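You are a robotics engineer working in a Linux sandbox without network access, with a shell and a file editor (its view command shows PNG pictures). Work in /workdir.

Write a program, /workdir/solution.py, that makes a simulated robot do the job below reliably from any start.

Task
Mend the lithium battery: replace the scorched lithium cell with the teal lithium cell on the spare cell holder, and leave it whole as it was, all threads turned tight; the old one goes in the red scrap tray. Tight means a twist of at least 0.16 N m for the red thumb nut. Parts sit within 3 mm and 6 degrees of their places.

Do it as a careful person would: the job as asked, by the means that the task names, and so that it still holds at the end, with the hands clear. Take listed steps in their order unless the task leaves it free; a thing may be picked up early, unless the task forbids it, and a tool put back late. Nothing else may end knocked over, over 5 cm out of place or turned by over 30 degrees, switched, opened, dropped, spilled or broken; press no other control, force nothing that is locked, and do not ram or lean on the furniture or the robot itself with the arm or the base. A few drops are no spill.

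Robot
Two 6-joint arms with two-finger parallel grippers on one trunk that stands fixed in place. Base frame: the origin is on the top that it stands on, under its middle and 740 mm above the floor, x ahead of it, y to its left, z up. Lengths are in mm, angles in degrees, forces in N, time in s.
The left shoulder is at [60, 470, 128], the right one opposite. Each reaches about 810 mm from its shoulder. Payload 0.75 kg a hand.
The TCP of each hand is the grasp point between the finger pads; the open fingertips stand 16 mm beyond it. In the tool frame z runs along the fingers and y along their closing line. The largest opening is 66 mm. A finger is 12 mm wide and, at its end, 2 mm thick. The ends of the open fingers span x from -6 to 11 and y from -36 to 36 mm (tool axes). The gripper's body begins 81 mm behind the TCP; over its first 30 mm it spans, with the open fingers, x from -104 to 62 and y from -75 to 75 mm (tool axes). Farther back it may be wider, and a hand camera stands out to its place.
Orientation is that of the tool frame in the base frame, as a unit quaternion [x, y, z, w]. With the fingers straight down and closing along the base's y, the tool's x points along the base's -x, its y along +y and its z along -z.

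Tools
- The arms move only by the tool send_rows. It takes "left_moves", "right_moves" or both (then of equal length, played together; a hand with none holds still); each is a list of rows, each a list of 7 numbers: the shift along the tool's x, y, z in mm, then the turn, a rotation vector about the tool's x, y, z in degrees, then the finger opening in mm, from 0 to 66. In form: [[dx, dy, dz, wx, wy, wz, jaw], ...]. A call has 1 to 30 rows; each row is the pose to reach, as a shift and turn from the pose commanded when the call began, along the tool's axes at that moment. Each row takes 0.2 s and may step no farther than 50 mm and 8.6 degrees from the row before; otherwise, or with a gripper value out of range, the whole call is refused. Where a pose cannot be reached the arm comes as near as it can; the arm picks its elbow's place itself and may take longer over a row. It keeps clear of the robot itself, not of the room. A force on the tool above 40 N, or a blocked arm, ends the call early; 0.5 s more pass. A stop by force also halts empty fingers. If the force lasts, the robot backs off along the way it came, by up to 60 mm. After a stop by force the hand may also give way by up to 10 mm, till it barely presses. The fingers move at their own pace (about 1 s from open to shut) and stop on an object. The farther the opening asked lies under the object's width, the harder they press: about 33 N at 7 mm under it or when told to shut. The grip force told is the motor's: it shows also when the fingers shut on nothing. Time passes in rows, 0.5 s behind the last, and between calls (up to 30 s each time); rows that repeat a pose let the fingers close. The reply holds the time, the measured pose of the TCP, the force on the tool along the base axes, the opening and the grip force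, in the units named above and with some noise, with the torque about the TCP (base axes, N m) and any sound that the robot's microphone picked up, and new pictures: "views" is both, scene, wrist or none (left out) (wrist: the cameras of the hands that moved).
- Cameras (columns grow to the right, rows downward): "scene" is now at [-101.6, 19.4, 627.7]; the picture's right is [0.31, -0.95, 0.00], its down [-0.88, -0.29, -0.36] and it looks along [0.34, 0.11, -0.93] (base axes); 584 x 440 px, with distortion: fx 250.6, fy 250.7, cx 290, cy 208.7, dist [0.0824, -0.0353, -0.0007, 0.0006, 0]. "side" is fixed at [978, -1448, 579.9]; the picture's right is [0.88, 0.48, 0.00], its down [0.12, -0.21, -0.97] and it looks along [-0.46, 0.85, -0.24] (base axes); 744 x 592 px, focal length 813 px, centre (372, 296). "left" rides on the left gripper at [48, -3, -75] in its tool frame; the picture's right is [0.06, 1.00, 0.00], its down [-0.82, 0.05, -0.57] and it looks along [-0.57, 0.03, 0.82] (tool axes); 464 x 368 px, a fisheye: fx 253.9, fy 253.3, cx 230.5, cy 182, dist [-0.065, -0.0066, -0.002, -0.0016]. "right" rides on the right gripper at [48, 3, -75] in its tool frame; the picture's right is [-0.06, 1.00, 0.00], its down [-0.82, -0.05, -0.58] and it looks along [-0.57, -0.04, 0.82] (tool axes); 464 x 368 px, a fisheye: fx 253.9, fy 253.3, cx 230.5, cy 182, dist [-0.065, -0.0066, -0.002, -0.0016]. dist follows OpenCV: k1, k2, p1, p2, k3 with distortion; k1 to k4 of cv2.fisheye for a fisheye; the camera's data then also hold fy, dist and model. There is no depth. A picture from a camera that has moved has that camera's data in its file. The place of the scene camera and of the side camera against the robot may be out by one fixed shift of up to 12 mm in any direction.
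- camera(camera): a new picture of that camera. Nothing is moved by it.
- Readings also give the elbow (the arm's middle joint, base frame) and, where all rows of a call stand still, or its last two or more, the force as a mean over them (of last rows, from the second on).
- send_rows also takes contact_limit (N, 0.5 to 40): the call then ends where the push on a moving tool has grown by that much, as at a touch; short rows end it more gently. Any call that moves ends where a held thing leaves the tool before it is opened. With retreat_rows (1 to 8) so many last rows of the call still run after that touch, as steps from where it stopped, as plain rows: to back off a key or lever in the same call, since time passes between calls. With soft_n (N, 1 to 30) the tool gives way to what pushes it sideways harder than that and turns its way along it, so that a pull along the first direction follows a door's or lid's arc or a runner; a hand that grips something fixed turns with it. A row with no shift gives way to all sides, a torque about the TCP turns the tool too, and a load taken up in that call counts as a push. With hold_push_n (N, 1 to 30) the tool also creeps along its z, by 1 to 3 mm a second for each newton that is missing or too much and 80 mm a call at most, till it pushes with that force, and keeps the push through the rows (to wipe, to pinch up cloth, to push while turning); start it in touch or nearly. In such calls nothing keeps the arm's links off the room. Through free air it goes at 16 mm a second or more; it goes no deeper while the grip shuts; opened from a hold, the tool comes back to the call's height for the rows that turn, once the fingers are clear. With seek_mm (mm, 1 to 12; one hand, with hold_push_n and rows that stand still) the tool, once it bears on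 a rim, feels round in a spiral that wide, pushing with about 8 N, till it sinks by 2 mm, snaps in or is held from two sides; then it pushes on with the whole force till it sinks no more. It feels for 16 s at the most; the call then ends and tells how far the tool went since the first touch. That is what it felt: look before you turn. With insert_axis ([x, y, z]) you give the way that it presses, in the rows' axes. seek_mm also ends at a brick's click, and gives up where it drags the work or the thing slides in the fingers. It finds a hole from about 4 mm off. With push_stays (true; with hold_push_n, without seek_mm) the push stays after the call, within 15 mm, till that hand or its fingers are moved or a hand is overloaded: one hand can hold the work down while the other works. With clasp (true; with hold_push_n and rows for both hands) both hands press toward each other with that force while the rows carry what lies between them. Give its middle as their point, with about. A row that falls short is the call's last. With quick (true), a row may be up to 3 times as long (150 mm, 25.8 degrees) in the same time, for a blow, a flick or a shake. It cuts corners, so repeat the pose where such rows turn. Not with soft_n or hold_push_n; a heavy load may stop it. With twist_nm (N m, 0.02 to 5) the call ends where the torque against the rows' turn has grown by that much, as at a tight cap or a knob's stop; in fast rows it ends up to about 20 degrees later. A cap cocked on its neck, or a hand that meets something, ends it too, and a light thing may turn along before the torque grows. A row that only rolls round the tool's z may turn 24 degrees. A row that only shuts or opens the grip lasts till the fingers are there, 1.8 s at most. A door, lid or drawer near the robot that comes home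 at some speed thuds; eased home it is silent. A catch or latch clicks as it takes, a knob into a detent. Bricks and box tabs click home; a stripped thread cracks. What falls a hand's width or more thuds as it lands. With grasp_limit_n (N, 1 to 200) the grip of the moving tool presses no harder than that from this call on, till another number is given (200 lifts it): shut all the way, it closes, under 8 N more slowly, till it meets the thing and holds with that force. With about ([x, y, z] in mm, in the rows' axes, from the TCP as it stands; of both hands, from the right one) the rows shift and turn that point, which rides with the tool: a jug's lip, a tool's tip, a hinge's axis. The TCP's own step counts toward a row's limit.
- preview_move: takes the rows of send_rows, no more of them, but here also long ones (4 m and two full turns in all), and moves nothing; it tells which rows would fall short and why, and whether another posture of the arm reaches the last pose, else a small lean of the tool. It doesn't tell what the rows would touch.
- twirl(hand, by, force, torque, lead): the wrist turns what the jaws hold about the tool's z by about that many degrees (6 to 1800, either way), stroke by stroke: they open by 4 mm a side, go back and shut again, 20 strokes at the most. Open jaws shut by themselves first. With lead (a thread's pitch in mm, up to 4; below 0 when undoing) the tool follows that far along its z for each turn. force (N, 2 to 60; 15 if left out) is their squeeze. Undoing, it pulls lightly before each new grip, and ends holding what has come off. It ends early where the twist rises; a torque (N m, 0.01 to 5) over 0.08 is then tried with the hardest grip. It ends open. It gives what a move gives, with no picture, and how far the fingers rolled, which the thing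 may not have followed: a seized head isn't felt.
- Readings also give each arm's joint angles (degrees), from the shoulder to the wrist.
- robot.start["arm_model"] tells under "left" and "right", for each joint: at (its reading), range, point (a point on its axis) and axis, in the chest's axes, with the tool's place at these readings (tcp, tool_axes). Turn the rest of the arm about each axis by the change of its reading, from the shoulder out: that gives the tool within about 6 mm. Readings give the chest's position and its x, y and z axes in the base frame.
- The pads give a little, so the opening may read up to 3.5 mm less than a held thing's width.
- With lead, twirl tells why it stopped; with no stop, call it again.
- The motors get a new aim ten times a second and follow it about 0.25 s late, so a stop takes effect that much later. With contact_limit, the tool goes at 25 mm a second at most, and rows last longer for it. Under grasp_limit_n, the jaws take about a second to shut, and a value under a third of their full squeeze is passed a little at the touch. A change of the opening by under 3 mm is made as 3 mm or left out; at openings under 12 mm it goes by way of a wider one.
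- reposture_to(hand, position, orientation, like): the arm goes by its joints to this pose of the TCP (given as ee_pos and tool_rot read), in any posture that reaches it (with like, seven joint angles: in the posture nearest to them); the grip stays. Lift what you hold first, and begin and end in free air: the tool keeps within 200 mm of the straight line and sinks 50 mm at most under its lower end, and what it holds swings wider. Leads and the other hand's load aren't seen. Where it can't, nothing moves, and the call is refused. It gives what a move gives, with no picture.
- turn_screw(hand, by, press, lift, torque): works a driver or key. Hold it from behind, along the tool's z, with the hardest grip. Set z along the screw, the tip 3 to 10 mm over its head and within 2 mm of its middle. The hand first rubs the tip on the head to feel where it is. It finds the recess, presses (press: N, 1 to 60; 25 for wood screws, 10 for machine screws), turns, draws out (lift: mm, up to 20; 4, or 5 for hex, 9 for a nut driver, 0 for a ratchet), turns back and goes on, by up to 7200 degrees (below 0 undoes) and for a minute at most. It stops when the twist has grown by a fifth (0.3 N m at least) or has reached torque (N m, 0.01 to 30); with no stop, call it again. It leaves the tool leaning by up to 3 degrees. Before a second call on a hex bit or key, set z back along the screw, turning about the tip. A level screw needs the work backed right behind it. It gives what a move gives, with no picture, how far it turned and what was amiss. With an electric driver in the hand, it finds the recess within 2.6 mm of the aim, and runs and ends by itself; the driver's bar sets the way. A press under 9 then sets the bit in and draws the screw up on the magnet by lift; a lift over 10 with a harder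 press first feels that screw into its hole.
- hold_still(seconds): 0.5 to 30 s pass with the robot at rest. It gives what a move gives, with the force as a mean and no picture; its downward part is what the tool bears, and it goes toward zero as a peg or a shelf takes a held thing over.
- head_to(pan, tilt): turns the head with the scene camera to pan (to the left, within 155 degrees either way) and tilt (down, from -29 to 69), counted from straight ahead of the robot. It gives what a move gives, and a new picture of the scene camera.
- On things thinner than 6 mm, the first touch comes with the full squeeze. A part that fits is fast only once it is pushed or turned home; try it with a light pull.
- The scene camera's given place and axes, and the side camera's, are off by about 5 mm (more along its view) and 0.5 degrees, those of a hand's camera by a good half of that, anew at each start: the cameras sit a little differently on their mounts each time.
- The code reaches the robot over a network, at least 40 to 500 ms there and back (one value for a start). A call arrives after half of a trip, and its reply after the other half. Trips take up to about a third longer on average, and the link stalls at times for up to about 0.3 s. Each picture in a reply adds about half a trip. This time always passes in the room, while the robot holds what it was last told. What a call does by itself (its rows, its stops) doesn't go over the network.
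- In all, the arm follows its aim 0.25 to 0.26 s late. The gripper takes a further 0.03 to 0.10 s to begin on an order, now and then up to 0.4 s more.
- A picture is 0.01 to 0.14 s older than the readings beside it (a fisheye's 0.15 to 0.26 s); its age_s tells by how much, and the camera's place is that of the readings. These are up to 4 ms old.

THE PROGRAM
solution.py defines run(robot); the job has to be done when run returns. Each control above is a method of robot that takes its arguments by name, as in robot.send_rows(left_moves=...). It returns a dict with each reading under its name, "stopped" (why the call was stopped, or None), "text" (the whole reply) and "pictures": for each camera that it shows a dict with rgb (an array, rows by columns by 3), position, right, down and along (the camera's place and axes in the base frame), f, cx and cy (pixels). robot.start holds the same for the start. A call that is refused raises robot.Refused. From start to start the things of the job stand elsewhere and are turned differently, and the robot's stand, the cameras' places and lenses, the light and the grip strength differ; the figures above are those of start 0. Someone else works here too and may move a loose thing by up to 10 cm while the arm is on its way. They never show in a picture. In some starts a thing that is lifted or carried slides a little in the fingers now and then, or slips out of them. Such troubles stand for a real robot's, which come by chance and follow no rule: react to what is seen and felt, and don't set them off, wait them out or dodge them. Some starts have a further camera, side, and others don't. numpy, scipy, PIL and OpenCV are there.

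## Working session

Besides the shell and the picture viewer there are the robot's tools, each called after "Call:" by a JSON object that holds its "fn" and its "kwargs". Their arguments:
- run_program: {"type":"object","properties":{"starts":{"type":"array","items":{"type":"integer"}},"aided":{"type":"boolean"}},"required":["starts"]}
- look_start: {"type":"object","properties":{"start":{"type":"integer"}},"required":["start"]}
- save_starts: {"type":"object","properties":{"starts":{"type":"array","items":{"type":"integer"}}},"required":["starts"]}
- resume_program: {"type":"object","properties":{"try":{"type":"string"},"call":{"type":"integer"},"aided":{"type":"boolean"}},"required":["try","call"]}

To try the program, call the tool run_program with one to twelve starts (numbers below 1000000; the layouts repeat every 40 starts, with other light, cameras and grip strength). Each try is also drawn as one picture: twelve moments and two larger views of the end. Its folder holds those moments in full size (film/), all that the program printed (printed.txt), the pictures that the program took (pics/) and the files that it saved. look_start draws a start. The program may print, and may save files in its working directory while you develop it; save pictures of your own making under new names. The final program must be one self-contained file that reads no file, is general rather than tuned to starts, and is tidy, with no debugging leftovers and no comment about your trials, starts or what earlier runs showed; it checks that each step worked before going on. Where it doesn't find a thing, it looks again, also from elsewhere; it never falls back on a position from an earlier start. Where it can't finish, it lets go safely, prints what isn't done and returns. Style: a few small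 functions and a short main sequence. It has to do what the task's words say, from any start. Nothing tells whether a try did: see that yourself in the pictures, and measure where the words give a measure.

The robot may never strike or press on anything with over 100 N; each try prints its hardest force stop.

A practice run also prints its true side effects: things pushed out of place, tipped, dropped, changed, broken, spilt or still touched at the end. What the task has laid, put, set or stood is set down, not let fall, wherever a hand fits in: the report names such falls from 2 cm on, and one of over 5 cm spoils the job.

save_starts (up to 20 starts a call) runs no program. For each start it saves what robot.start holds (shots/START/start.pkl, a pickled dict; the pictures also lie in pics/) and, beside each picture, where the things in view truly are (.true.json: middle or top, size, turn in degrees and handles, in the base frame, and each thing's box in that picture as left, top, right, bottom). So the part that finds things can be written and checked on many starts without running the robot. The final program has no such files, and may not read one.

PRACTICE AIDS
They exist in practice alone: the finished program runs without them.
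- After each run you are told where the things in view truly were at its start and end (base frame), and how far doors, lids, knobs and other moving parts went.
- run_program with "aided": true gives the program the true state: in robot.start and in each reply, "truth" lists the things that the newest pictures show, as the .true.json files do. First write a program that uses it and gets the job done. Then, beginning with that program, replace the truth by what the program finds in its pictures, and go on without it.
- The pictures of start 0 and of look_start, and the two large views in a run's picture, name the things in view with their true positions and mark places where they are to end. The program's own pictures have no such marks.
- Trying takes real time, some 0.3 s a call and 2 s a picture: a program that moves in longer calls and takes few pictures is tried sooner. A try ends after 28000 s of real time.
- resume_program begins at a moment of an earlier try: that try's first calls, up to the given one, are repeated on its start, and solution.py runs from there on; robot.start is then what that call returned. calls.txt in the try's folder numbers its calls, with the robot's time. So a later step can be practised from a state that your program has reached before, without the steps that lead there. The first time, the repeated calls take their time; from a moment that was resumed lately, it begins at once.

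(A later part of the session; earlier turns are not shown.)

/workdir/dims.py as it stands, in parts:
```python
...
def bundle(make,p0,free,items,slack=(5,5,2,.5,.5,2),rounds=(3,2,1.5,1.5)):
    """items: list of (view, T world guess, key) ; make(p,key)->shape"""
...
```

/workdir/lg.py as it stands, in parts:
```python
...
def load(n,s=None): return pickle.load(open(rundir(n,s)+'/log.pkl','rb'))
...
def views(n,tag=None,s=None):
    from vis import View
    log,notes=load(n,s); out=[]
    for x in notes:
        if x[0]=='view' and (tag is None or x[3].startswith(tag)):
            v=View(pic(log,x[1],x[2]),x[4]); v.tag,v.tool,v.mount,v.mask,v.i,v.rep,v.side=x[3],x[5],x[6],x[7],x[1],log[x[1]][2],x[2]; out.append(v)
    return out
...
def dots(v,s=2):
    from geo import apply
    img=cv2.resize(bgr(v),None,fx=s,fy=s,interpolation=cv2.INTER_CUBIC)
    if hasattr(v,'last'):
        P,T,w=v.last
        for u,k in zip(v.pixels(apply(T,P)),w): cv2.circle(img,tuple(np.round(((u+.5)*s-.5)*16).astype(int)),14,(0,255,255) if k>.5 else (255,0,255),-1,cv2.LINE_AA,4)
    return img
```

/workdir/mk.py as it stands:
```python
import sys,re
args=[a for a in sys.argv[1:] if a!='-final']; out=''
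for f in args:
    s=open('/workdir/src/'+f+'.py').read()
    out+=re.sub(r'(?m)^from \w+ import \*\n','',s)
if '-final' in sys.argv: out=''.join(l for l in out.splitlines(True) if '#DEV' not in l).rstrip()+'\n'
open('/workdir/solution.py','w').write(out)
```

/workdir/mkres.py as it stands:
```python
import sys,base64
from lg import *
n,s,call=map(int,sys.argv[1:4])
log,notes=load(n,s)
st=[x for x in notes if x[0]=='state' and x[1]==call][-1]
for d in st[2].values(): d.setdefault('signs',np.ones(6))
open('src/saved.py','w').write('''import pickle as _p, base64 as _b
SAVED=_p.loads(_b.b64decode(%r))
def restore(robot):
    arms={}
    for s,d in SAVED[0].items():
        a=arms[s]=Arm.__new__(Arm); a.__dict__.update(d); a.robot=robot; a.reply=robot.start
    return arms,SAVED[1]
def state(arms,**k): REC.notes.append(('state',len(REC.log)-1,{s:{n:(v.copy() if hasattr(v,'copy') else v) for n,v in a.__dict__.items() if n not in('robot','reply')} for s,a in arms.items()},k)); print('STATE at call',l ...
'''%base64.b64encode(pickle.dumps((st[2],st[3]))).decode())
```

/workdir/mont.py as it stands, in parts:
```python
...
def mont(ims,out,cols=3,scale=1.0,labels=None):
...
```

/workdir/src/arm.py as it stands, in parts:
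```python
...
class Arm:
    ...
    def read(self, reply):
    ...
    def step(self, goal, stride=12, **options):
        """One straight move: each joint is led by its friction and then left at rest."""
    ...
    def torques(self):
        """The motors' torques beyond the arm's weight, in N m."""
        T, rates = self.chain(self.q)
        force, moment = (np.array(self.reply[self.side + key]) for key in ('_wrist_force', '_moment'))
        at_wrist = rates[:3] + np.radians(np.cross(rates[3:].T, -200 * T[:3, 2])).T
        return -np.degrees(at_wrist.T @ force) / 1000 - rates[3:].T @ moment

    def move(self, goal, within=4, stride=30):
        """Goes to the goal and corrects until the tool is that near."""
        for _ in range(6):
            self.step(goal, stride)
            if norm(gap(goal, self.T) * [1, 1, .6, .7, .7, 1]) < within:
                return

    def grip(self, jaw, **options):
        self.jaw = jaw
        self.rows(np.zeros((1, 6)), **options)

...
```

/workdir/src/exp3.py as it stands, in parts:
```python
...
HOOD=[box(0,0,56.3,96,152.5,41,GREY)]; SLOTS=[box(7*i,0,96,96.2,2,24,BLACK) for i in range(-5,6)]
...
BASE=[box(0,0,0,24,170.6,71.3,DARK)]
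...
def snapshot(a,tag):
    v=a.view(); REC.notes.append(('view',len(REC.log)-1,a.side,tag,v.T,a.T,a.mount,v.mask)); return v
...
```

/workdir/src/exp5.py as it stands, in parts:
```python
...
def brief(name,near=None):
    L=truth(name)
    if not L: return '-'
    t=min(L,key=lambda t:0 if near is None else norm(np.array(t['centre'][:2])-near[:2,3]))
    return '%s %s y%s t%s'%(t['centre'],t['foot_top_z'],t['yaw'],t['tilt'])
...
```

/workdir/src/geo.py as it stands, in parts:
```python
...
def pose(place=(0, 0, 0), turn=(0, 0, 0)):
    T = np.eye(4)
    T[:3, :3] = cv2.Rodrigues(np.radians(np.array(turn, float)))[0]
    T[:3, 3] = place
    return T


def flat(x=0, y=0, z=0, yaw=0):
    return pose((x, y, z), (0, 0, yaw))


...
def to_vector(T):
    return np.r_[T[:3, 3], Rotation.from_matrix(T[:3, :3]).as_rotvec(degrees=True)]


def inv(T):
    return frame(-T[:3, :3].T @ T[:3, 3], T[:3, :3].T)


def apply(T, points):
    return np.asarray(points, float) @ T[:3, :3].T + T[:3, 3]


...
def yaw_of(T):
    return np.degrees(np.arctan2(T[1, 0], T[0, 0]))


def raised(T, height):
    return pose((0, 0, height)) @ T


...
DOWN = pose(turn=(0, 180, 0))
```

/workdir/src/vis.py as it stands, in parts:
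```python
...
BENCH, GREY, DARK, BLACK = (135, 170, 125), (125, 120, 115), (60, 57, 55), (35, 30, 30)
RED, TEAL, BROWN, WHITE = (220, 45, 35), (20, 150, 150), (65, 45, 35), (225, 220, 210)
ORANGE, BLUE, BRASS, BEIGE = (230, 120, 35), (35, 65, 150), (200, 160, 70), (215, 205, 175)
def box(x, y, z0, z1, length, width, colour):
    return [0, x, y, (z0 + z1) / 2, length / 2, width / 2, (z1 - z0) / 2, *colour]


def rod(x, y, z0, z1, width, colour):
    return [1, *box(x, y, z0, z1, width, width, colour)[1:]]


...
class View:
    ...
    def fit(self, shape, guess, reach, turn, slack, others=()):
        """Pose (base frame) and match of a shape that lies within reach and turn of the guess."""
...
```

View /workdir/v/m.png

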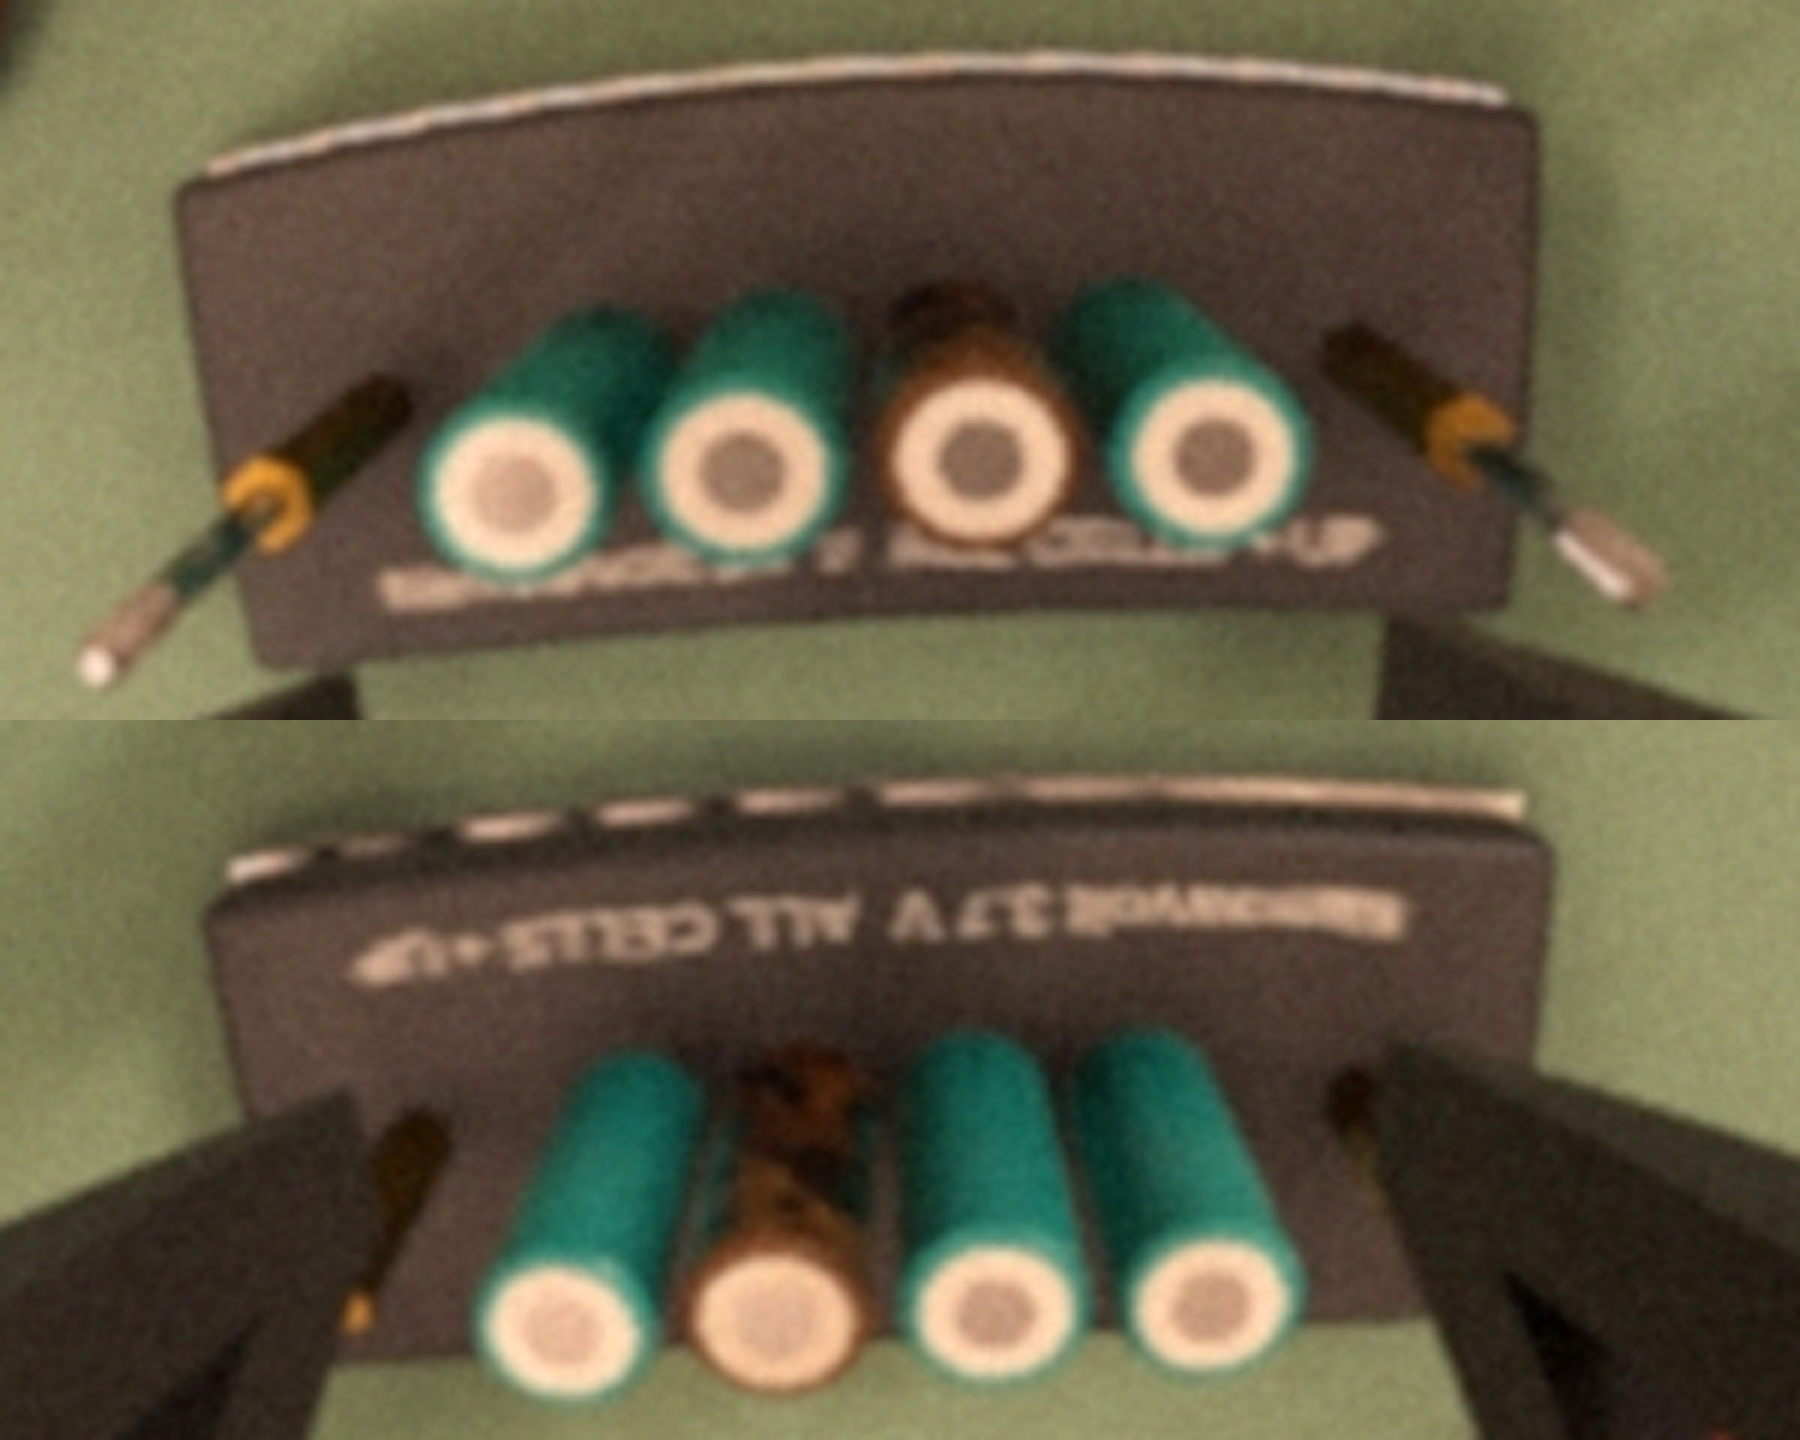

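```bash
cd /workdir && cat > t6.py <<'E'
from dims import *
log,notes=load(13); B=[x for x in notes if x[0]=='state'][0][3]['B']
B28=[x for x in load(12,28)[1] if x[0]=='state'][0][3]['B']
def make(p,key):
    base=[box(0,0,0,p['bh'],p['bl'],p['bw'],DARK),box(0,0,0,p['rh'],p['rl'],p['rw'],WHITE)]
    if key=='board':
        return base+[box(0,0,64,77,p['sl'],p['sw'],ORANGE),box(0,0,77,p['pz'],p['pl'],p['pw'],BLUE),box(0,0,p['pz'],p['kz'],p['kl'],p['kw'],BEIGE)]+[box(s*p['cx'],t*p['cy'],p['pz'],p['pz']+.3,p['cl'],p['cl'],BLACK) for s in(1,-1) for t in (1,-1)]+[box(s*p['gx'],0,p['pz'],p['pz']+.2,p['gl'],p['gw'],BRASS) for s in (1,-1)]
    if key=='spacer':
        return base+[box(0,0,64,77,p['sl'],p['sw'],ORANGE)]+[rod(p['pitch']*i,0,77,77.1,p['hd'],GREY) for i in (-1.5,-.5,.5,1.5)]
    if key=='cells':
        return base+[rod(p['pitch']*i,0,p['bh'],p['cz'],p['cd'],BROWN if i==-.5 else TEAL) for i in (-1.5,-.5,.5,1.5)]+[rod(p['pitch']*i,0,p['cz'],p['cz']+.1,p['cap'],WHITE) for i in (-1.5,-.5,.5,1.5)]
    if key in('hood','nuts'):
        return base+[box(0,0,p['h0'],p['hz'],p['hl'],p['hw'],GREY)]+[box(p['sp']*i,0,p['hz'],p['hz']+.2,p['slw'],p['sll'],BLACK) for i in range(-5,6)]+(key=='nuts')*[r for x in (-60,60) for r in (rod(x,0,p['n0'],p['nz'],p['nd'],RED),rod(x,0,p['nz'],p['nz']+.1,p['nh'],BLACK))]
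p0=dict(bh=22.4,bl=171,bw=71,rh=2,rl=168,rw=74,sl=139,sw=30,pz=79.5,pl=139,pw=27,kz=91,kl=32,kw=18,cx=34,cy=6,cl=5.4,gx=32,gl=24,gw=2,pitch=21,hd=11.5,cz=72.5,cd=18.4,cap=15,h0=58,hz=96,hl=152.5,hw=41,sp=7,slw=2,sll=24,n0=101.5,nz=108.9,nd=23.15,nh=5.3)
items=[(v,B,'board') for v in views(12,'board',36)[:7:2]+views(13,'board hover')+views(13,'board open')]+[(v,B,'spacer') for v in views(13,'under board')[1:8:2]+views(13,'spacer hover')]+[(v,B,'cells') for v in views(13,'under spacer')[:8]]
items+=[(v,B28,'board') for v in views(12,'board',28)[1:7:2]]+[(v,B28,'hood') for v in views(12,'hood',28)[:2]]+[(v,B,'hood') for v in views(12,'hood',36)[:2]]
for s in (36,28,22):
    for v in views(12,'cal',s)[1:4]:
        t=[t for t in v.rep['truth'] if 'base' in t['name']][0]; G=flat(*t['centre'][:2],0,t['yaw'])
        items.append((v,v.fit(np.array(make(p0,'nuts')[:3]+make(p0,'nuts')[-4:]),G,30,4,[30,30,9,1,1,4])[0],'nuts'))
p=bundle(make,p0,[k for k in p0 if k not in('pitch',)],items,slack=(5,5,1.5,.5,.5,2))
mont([dots(i[0],1.5)[:420] for i in items][6::2][:15],'v/m.png',3,.9)
E
time python3 t6.py
```

```text
{'bh': 23.77, 'bl': 170.5, 'bw': 71.0, 'rh': 1.06, 'rl': 168.02, 'rw': 75.18, 'sl': 139.75, 'sw': 30.35, 'pz': 80.6, 'pl': 138.55, 'pw': 26.93, 'kz': 92.21, 'kl': 31.48, 'kw': 17.79, 'cx': 33.62, 'cy': 5.97, 'cl': 5.64, 'gx': 32.0, 'gl': 24.0, 'gw': 2.14, 'hd': 11.55, 'cz': 73.34, 'cd': 18.43, 'cap': 14.91, 'h0': 53.09, 'hz': 95.98, 'hl': 152.39, 'hw': 40.61, 'sp': 6.99, 'slw': 2.03, 'sll': 24.0, 'n0': 101.7, 'nz': 108.88, 'nd': 23.22, 'nh': 5.08}
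board [-0.56 -0.55  0.61 -0.29  0.1  -0.17] 0.82
board [-0.1  -1.18  0.69 -0.55  0.05 -0.2 ] 0.83
board [ 0.22 -1.04  0.37 -0.81  0.05 -0.19] 0.94
board [ 1.17 -0.3   0.71 -0.35 -0.36 -0.15] 0.88
board hover [-0.3  -0.53  0.27 -0.28  0.1  -0.21] 0.86
board open [-0.54 -0.56  0.19 -0.27  0.1  -0.27] 0.81
under board [ 0.45 -0.71 -0.11 -0.21 -0.02 -0.18] 0.99
under board [ 0.45 -1.5  -0.21 -0.97  0.01 -0.13] 0.97
under board [ 0.37  0.27  0.19 -0.01 -0.09 -0.11] 0.99
under board [ 0.83 -1.48 -1.02 -0.58 -0.21 -0.17] 0.91
spacer hover [-0.03 -0.48 -0.2  -0.12  0.05 -0.22] 1.00
under spacer [-0.02 -0.44  0.35 -0.01  0.13 -0.23] 0.80
under spacer [-0.01 -0.3   0.11  0.02  0.16 -0.22] 0.87
under spacer [ 0.14 -0.88 -0.15 -0.29  0.13 -0.2 ] 0.79
under spacer [ 0.58 -1.49  0.27 -0.49 -0.01 -0.1 ] 0.79
under spacer [ 0.56 -0.91  0.02  0.02  0.01 -0.04] 0.66
under spacer [ 0.47 -0.1   0.3   0.18 -0.15 -0.1 ] 0.82
under spacer [ 1.01 -0.06  0.1   0.08 -0.36 -0.13] 0.78
under spacer [ 1.01 -1.04 -0.42 -0.56 -0.36 -0.16] 0.69
board [ 6.03  0.07  0.32 -0.35  0.    0.1 ] 0.73
board [ 6.37 -0.5   0.87 -0.48  0.    0.23] 0.78
board [ 6.35 -0.06 -0.   -0.54 -0.    0.16] 0.78
hood [-0.47 -0.39 -0.01 -0.3  -0.03  0.04] 0.82
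hood [-0.3   0.03 -0.1  -0.32 -0.04 -0.04] 0.83
hood [ 0.29 -0.54  0.37 -0.23  0.01 -0.59] 0.85
hood [-0.26 -0.01  0.53  0.24  0.25  0.  ] 0.91
cal [-0.05 -0.04  0.06 -0.03  0.06 -0.01] 0.98
cal [ 0.02 -0.14  0.15 -0.04 -0.03  0.  ] 0.79
cal [-0.13 -0.55  0.14 -0.34  0.14  0.05] 0.84
cal [ 0.02  0.04 -0.49  0.11  0.01 -0.03] 0.87
cal [-0.02 -0.27  0.15 -0.14 -0.01  0.01] 0.92
cal [-0.01  0.15  0.14  0.03  0.03  0.03] 0.87
cal [ 0.04  0.04 -0.13  0.02 -0.04  0.02] 0.90
cal [-0.03  0.17  0.15  0.06  0.07 -0.  ] 0.90
cal [ 0.16 -0.34  0.09 -0.15 -0.11  0.02] 0.96
real	1m9.600s
user	1m23.146s
sys	0m2.776s
```

View /workdir/v/m.png

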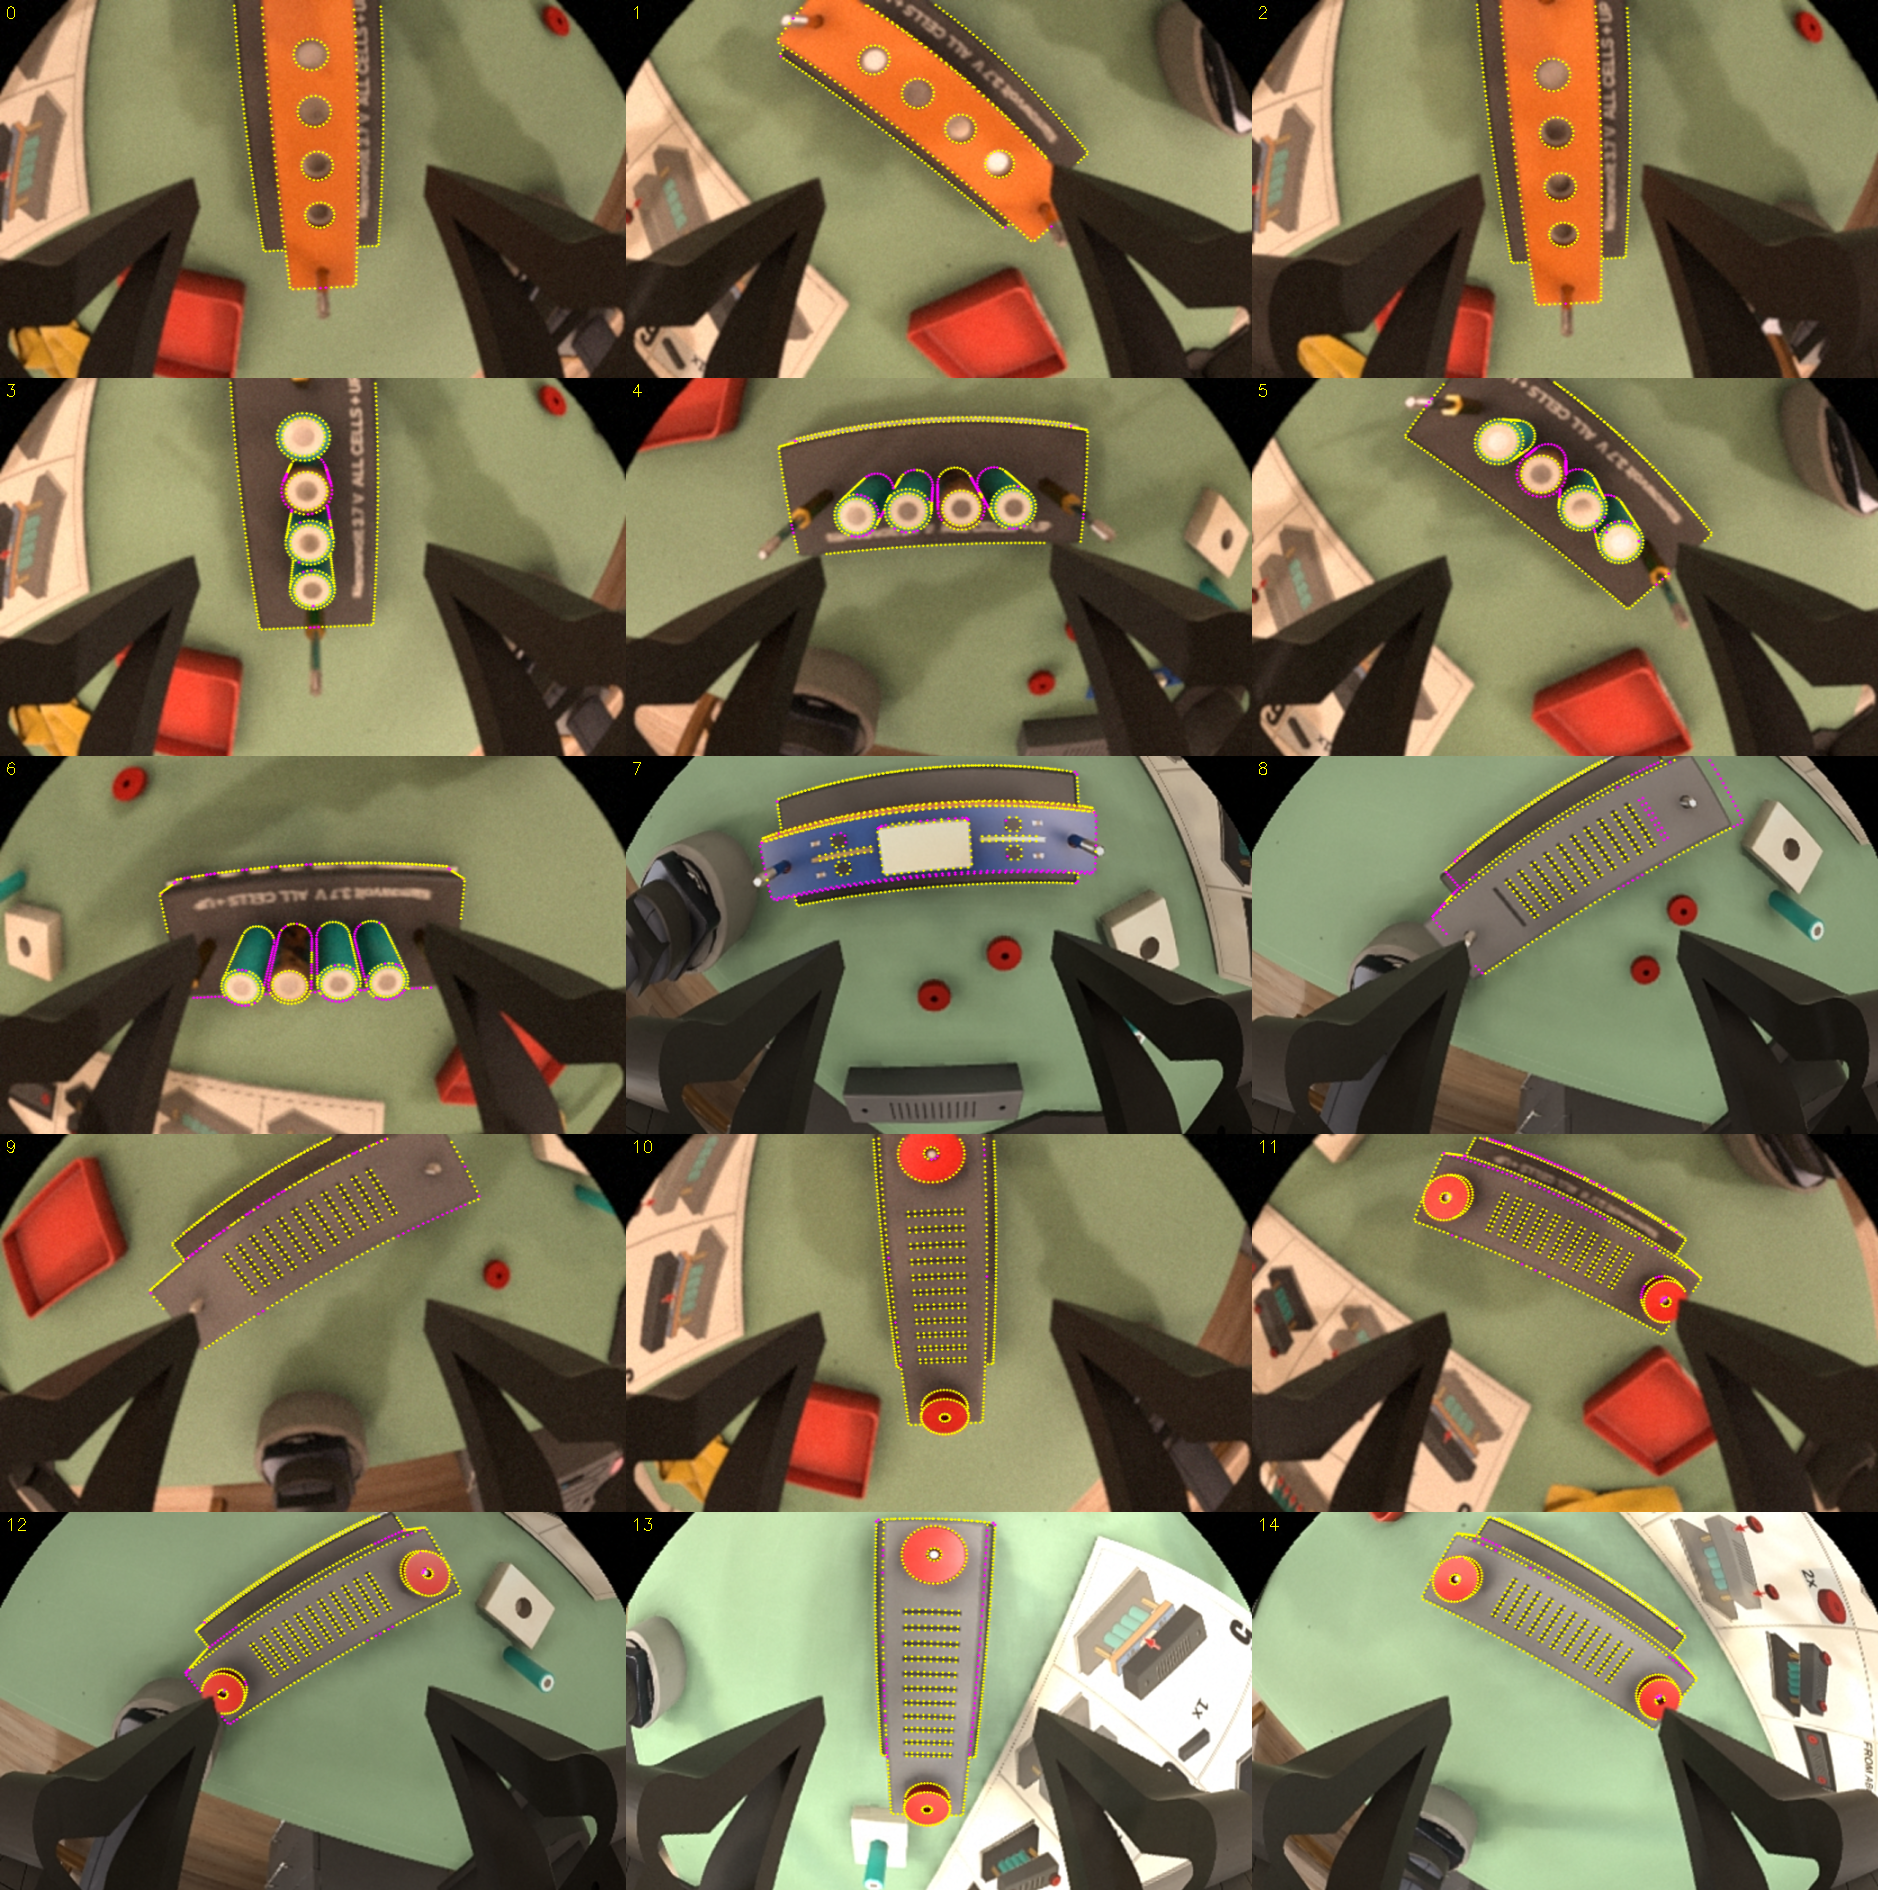

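```bash
cd /workdir && grep -n "fit" runs/012_start28/printed.txt; cat > t7.py <<'E'
from dims import *
exec(open('src/exp3.py').read().split('def truth')[0])
B28=[x for x in load(12,28)[1] if x[0]=='state'][0][3]['B']
V=views(12,'hood',28)[:2]; ims=[]; sl=[9,9,3,.5,.5,3]
for v in V:
    for dx in (0,6):
        T,m=v.fit(np.array(HOOD+BASE),B28@pose((dx,0,0)),12,4,sl); ims.append(dots(v)[:420]); print(to_vector(inv(B28)@T),m)
        T,m=v.fit(np.array(HOOD+BASE+SLOTS),T,0,0,sl); ims.append(dots(v)[:420]); print(to_vector(inv(B28)@T),m)
mont(ims,'v/m.png',2,1)
E
python3 t7.py
```

```text
2:fit cal [-10.07 -14.43  -1.98  -2.15   3.35  -1.27] 0.85
3:fit cal [ 0.46  0.14  0.61 -0.19  0.14 -0.04] 0.86
4:fit cal [ 0.31  0.53  0.23  0.04 -0.16 -0.02] 0.89
5:fit cal [ 0.31  0.83 -0.32  0.32 -0.07  0.16] 0.89
6:fit cal [ 0.39  0.06 -0.71  0.   -0.16 -0.22] 0.86
9:fit nut [ 0.51 -0.13  0.26  0.08 -0.21  0.06] 0.91
19:fit nut [ 0.13  3.23 -0.78  0.11  0.07  1.97] 0.90
29:fit hood [ 0.2   2.47 -0.2  -0.09 -0.02  2.02] 0.87
30:fit hood [-6.3   2.32 -0.64 -0.32 -0.11  1.8 ] 0.82
[ 5.72  0.03 -1.71 -0.25 -0.04  0.08] 0.7943385569003151
[ 6.49 -0.05 -0.2  -0.09 -0.01  0.22] 0.8704191913415777
[ 5.77  0.04 -1.69 -0.25 -0.06  0.07] 0.7960745164543214
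[ 6.51 -0.05 -0.21 -0.09 -0.02  0.21] 0.8743027178650148
[-2.46  0.05 -0.78 -0.18 -0.    0.04] 0.7359803579222198
[-0.04  0.   -0.6  -0.3  -0.09  0.  ] 0.8192775728526108
[-1.37  0.04 -0.9  -0.2  -0.01  0.04] 0.7330720825267911
[-0.   -0.   -0.63 -0.32 -0.11 -0.01] 0.8200703371086862
```

View /workdir/v/m.png

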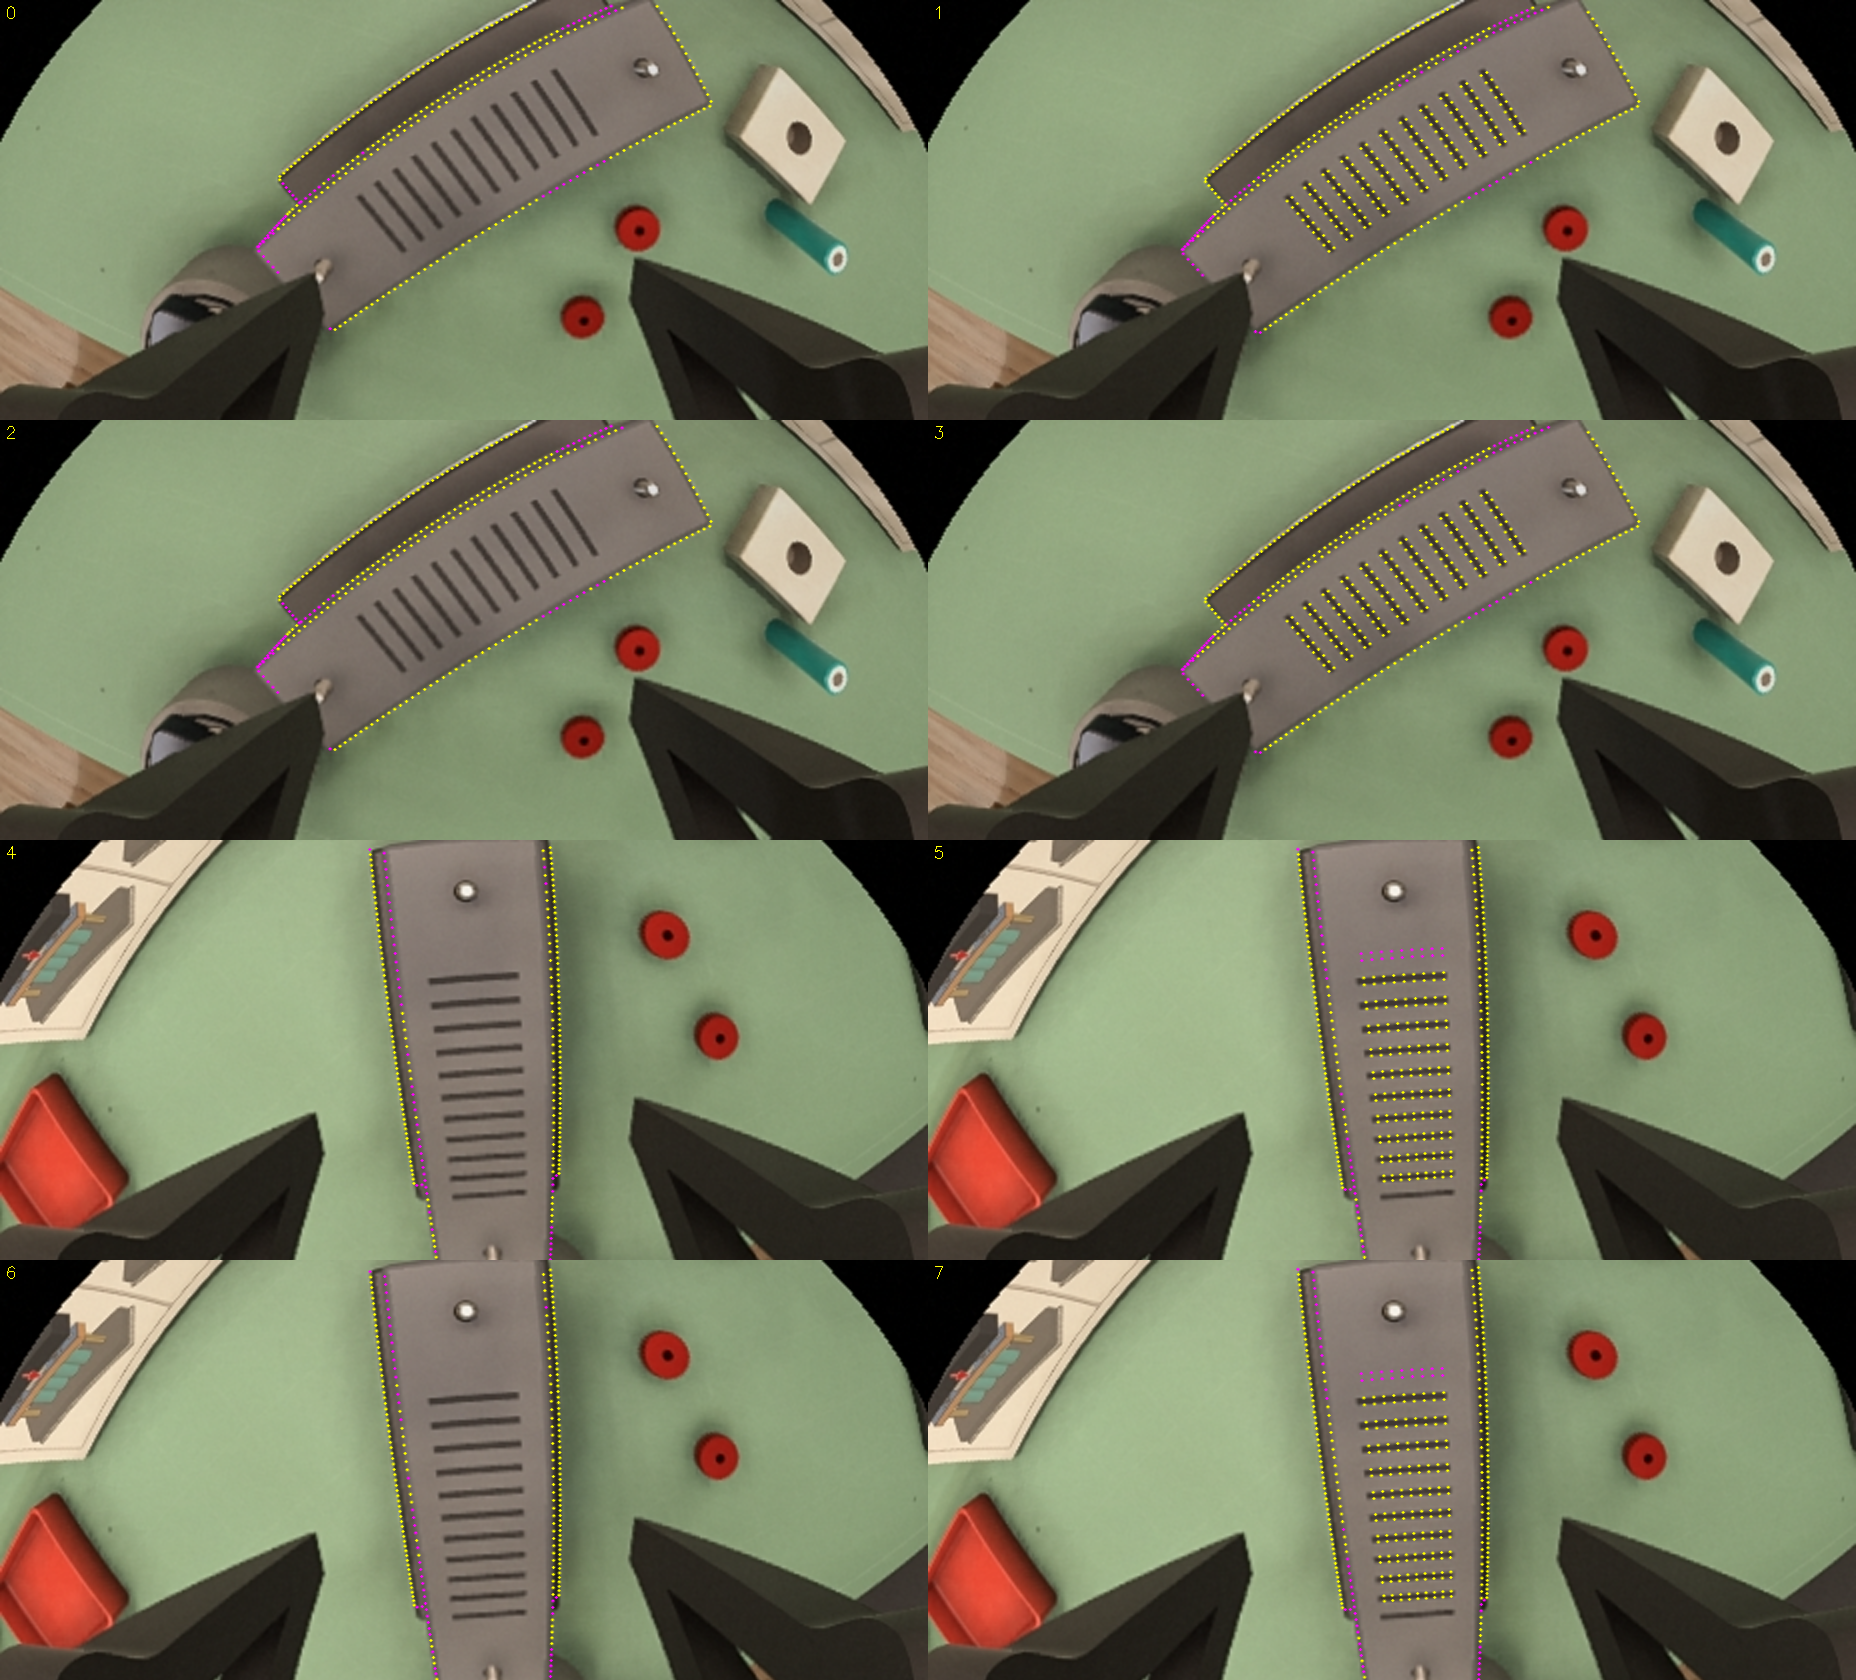

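```bash
cd /workdir && tail -2 runs/013_start36/calls.txt; head -2 runs/013_start36/calls.txt; python3 mkres.py 13 36 102; cat > src/parts.py <<'E'
from arm import *
SOCKETS = (-31.5, -10.5, 10.5, 31.5)
mBASE = np.array([box(0, 0, 0, 24, 170.6, 71.1, DARK)])
mCELL = np.array([rod(0, 0, 0, 65, 18.4, TEAL), rod(0, 0, 65, 65.1, 14.9, WHITE)])
mSPACER = np.array([box(0, 0, 0, 13, 139.8, 30.3, ORANGE)] + [rod(x, 0, 13, 13.1, 11.55, GREY) for x in SOCKETS])
mBOARD = np.array([box(0, 0, 4, 6.5, 139.8, 27.3, BLUE), box(0, 0, 6.5, 18, 31.9, 18, BEIGE)]
                 + [box(x, y, 6.5, 6.8, 5.6, 5.6, BLACK) for x in (34, -34) for y in (6, -6)]
                 + [box(x, 0, 6.5, 6.7, 24, 2.1, BRASS) for x in (32.2, -32.2)])
mHOOD = np.array([box(0, 0, 0, 36, 152.4, 40.7, GREY)] + [box(7 * i, 0, 36, 36.2, 2, 24, BLACK) for i in range(-5, 6)])
mNUT = np.array([rod(0, 0, 5.6, 12.9, 23.2, RED), rod(0, 0, 12.9, 13, 5.2, BLACK)])
def moved(shape, x, z):
    return shape + [0, x, 0, z, 0, 0, 0, 0, 0, 0]
def level(T,z=None): return flat(*T[:2,3],T[2,3] if z is None else z,yaw_of(T))
E
cat > src/exp8.py <<'E'
def grab(a,shape,P,tz,jaw,tag):
    a.jaw=jaw; G=raised(P,tz)@DOWN; a.move(raised(G,45),4)
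    v=snapshot(a,tag+' hover'); T,m=v.fit(shape,P,15,6,[9,9,2,.7,.7,4]); print('found',to_vector(inv(P)@T),m); P=level(T,(T[2,3]+P[2,3])/2)
    G=raised(P,tz)@DOWN; a.move(raised(G,14),1.5); a.move(G,1.5,8); a.grip(0,grasp_limit_n=200); H=inv(a.T)@P; a.step(raised(a.T,12),6)
    return in_hand(a,shape,H,tag)
def in_hand(a,shape,H,tag):
    v=snapshot(a,tag+' held'); T,m=v.fit(shape,a.T@H,3,1,[5,3,4,2,4,2]); H=inv(a.T)@T; print('   in hand',to_vector(DOWN@H),'%.2f'%m,a.width); return H
def peek(a,shape,H,B,stack,z,side=1):
    a.move(B@pose((0,28*side,z))@inv(H),3); v=snapshot(a,'peek'); T,m=v.fit(stack,B,8,3,[9,9,2,.7,.7,4],[(shape,a.T@H)])
    print('peek',to_vector(inv(B)@T),'%.2f'%m); return T
def rel(a,H,B): return to_vector(inv(B)@a.T@H)
def run(robot):
    arms,k=restore(robot); a=arms['right']; B=k['B']; y0=yaw_of(B)
    stack=np.vstack([mBASE]+[moved(mCELL,x,8) for x in SOCKETS])
    P=flat(214,-407,0,y0); a.move(raised(P,180)@DOWN,10)
    H=grab(a,mSPACER,P,19,45,'spacer'); a.move(raised(a.T,130),10); a.move(B@pose((0,0,135))@inv(H),8); H=in_hand(a,mSPACER,H,'spacer')
    for side in (1,-1,1): T=peek(a,mSPACER,H,B,stack,112,side)
    B=flat(*apply(T,(0,0,90))[:2],0,yaw_of(T)); state(arms,B=B,H=H)
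    for dx,dy,dyaw in ((0,0,0),(1,0,0),(-1,0,0),(0,1,0),(0,-1,0),(2,0,0),(-2,0,0),(0,2,0),(0,-2,0),(0,0,1),(0,0,-1),(0,3,0),(3,0,0)):
        G=B@flat(dx,dy,0,dyaw); a.move(raised(G,108)@inv(H),.8,8); r0=rel(a,H,B); a.step(raised(G,93)@inv(H),2); r1=rel(a,H,B); print((dx,dy,dyaw),r0,r1,a.torques()); H1=in_hand(a,mSPACER,H,'down'); print('      part',rel(a,H1,B),brief('base'))
        a.step(raised(a.T,112-r1[2]),6); H=in_hand(a,mSPACER,H1,'up'); T=peek(a,mSPACER,H,B,stack,112); B=flat(*apply(T,(0,0,90))[:2],0,yaw_of(T))
E
python3 mk.py geo vis arm parts exp3 exp5 saved exp8 rec
```

```text
230 457.6 s send_rows
231 458.4 s send_rows
1 3.2 s send_rows
2 6.4 s send_rows
```

Call:
{"fn": "resume_program", "kwargs": {"try": "013_start36", "call": 231, "aided": true}}

```text
start 36: the program ran to its end; ended at 501 s after 29 calls; force stops 0; side effects: none; picture: runs/014_start36/film.png
truly, at the start (base frame, mm): battery base middle [200.0, -38.0, 52.0], turned -69.0 degrees; teal lithium cell middle [189.0, -8.0, 41.0], turned -69.0 degrees; teal lithium cell middle [197.0, -28.0, 41.0], turned -69.0 degrees; teal lithium cell middle [212.0, -288.0, 33.0], turned 92.0 degrees; teal lithium cell middle [212.0, -67.0, 41.0], turned -69.0 degrees; grey battery hood middle [200.0, -38.0, 78.0], turned -69.0 degrees; red thumb nut middle [179.0, 18.0, 102.0], turned -69.0 degrees; red thumb nut middle [222.0, -94.0, 102.0], turned -69.0 degrees; scorched lithium cell middle [204.0, -48.0, 41.0], turned -69.0 degrees; red scrap tray top [251.0, 167.0, 4.0], turned -86.0 degrees; battery leaflet middle [460.0, -123.0, 133.0], turned -84.0 degrees; red scrap tray middle [251.0, 167.0, 14.0], turned -86.0 degrees; spare cell holder middle [261.0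, -262.0, 11.0], turned -92.0 degrees; yellow polishing cloth middle [423.0, 310.0, 18.0], its own corners [[497.0, 290.0, 1.0], [512.0, 374.0, 7.0], [339.0, 287.0, 1.0], [414.0, 184.0, 1.0]], 29% lying open
truly, at the end (base frame, mm): battery base middle [199.0, -39.0, 52.0], turned -69.0 degrees; teal lithium cell middle [188.0, -9.0, 41.0], turned -69.0 degrees; teal lithium cell middle [196.0, -29.0, 41.0], turned -69.0 degrees; teal lithium cell middle [212.0, -288.0, 33.0], turned 92.0 degrees; teal lithium cell middle [210.0, -68.0, 41.0], turned -69.0 degrees; orange cell spacer middle [207.0, -409.0, 7.0], turned -69.0 degrees; blue contact board middle [99.0, -291.0, 9.0], turned -69.0 degrees; grey battery hood middle [19.0, -265.0, 18.0], turned -72.0 degrees; red thumb nut middle [134.0, -174.0, 7.0], turned -57.0 degrees; red thumb nut middle [73.0, -172.0, 7.0], turned -45.0 degrees; scorched lithium cell middle [203.0, -49.0, 41.0], turned -69.0 degrees; red scrap tray top [251.0, 167.0, 4.0], turned -86.0 degrees; spare cell holder middle [261.0, -262.0, 11.0], turned -92.0 degrees; yellow polishing cloth middle [423.0, 310.0, 18.0], its own corners [[497.0, 290.0, 1.0], [512.0, 374.0, 7.0], [339.0, 287.0, 1.0], [414.0, 184.0, 1.0]], 29% lying open; red scrap tray middle [251.0, 167.0, 14.0], turned -86.0 degrees
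found [-0.47 -0.4  -0.02  0.01 -0.16 -0.03] 0.9223300970873787
   in hand [   1.11 -185.16  -40.94  -45.05   -0.81   -0.32] 0.05 0.0
Traceback (most recent call last):
  File "solution.py", line 583, in run
    _run(REC)
    ~~~~^^^^^
  File "solution.py", line 554, in run
    H=grab(a,mSPACER,P,19,45,'spacer'); a.move(raised(a.T,130),10); a.move(B@pose((0,0,135))@inv(H),8); H=in_hand(a,mSPACER,H,'spacer')
                                        ~~~~~~^^^^^^^^^^^^^^^^^^^^
  File "solution.py", line 418, in move
    self.step(goal, stride)
    ~~~~~~~~~^^^^^^^^^^^^^^
  File "solution.py", line 374, in step
    raise Trouble('the %s arm cannot reach %s' % (self.side, goal[:3, 3].round()))
<run_path>.Trouble: the right arm cannot reach [ 123. -443.  332.]
```

```bash
cd /workdir && cat runs/014_start36/printed.txt | cut -c1-200
```

```text
found [-0.47 -0.4  -0.02  0.01 -0.16 -0.03] 0.9223300970873787
   in hand [   1.11 -185.16  -40.94  -45.05   -0.81   -0.32] 0.05 0.0
Traceback (most recent call last):
  File "solution.py", line 583, in run
    _run(REC)
    ~~~~^^^^^
  File "solution.py", line 554, in run
    H=grab(a,mSPACER,P,19,45,'spacer'); a.move(raised(a.T,130),10); a.move(B@pose((0,0,135))@inv(H),8); H=in_hand(a,mSPACER,H,'spacer')
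                                        ~~~~~~^^^^^^^^^^^^^^^^^^^^
  File "solution.py", line 418, in move
    self.step(goal, stride)
    ~~~~~~~~~^^^^^^^^^^^^^^
  File "solution.py", line 374, in step
    raise Trouble('the %s arm cannot reach %s' % (self.side, goal[:3, 3].round()))
<run_path>.Trouble: the right arm cannot reach [ 123. -443.  332.]
```

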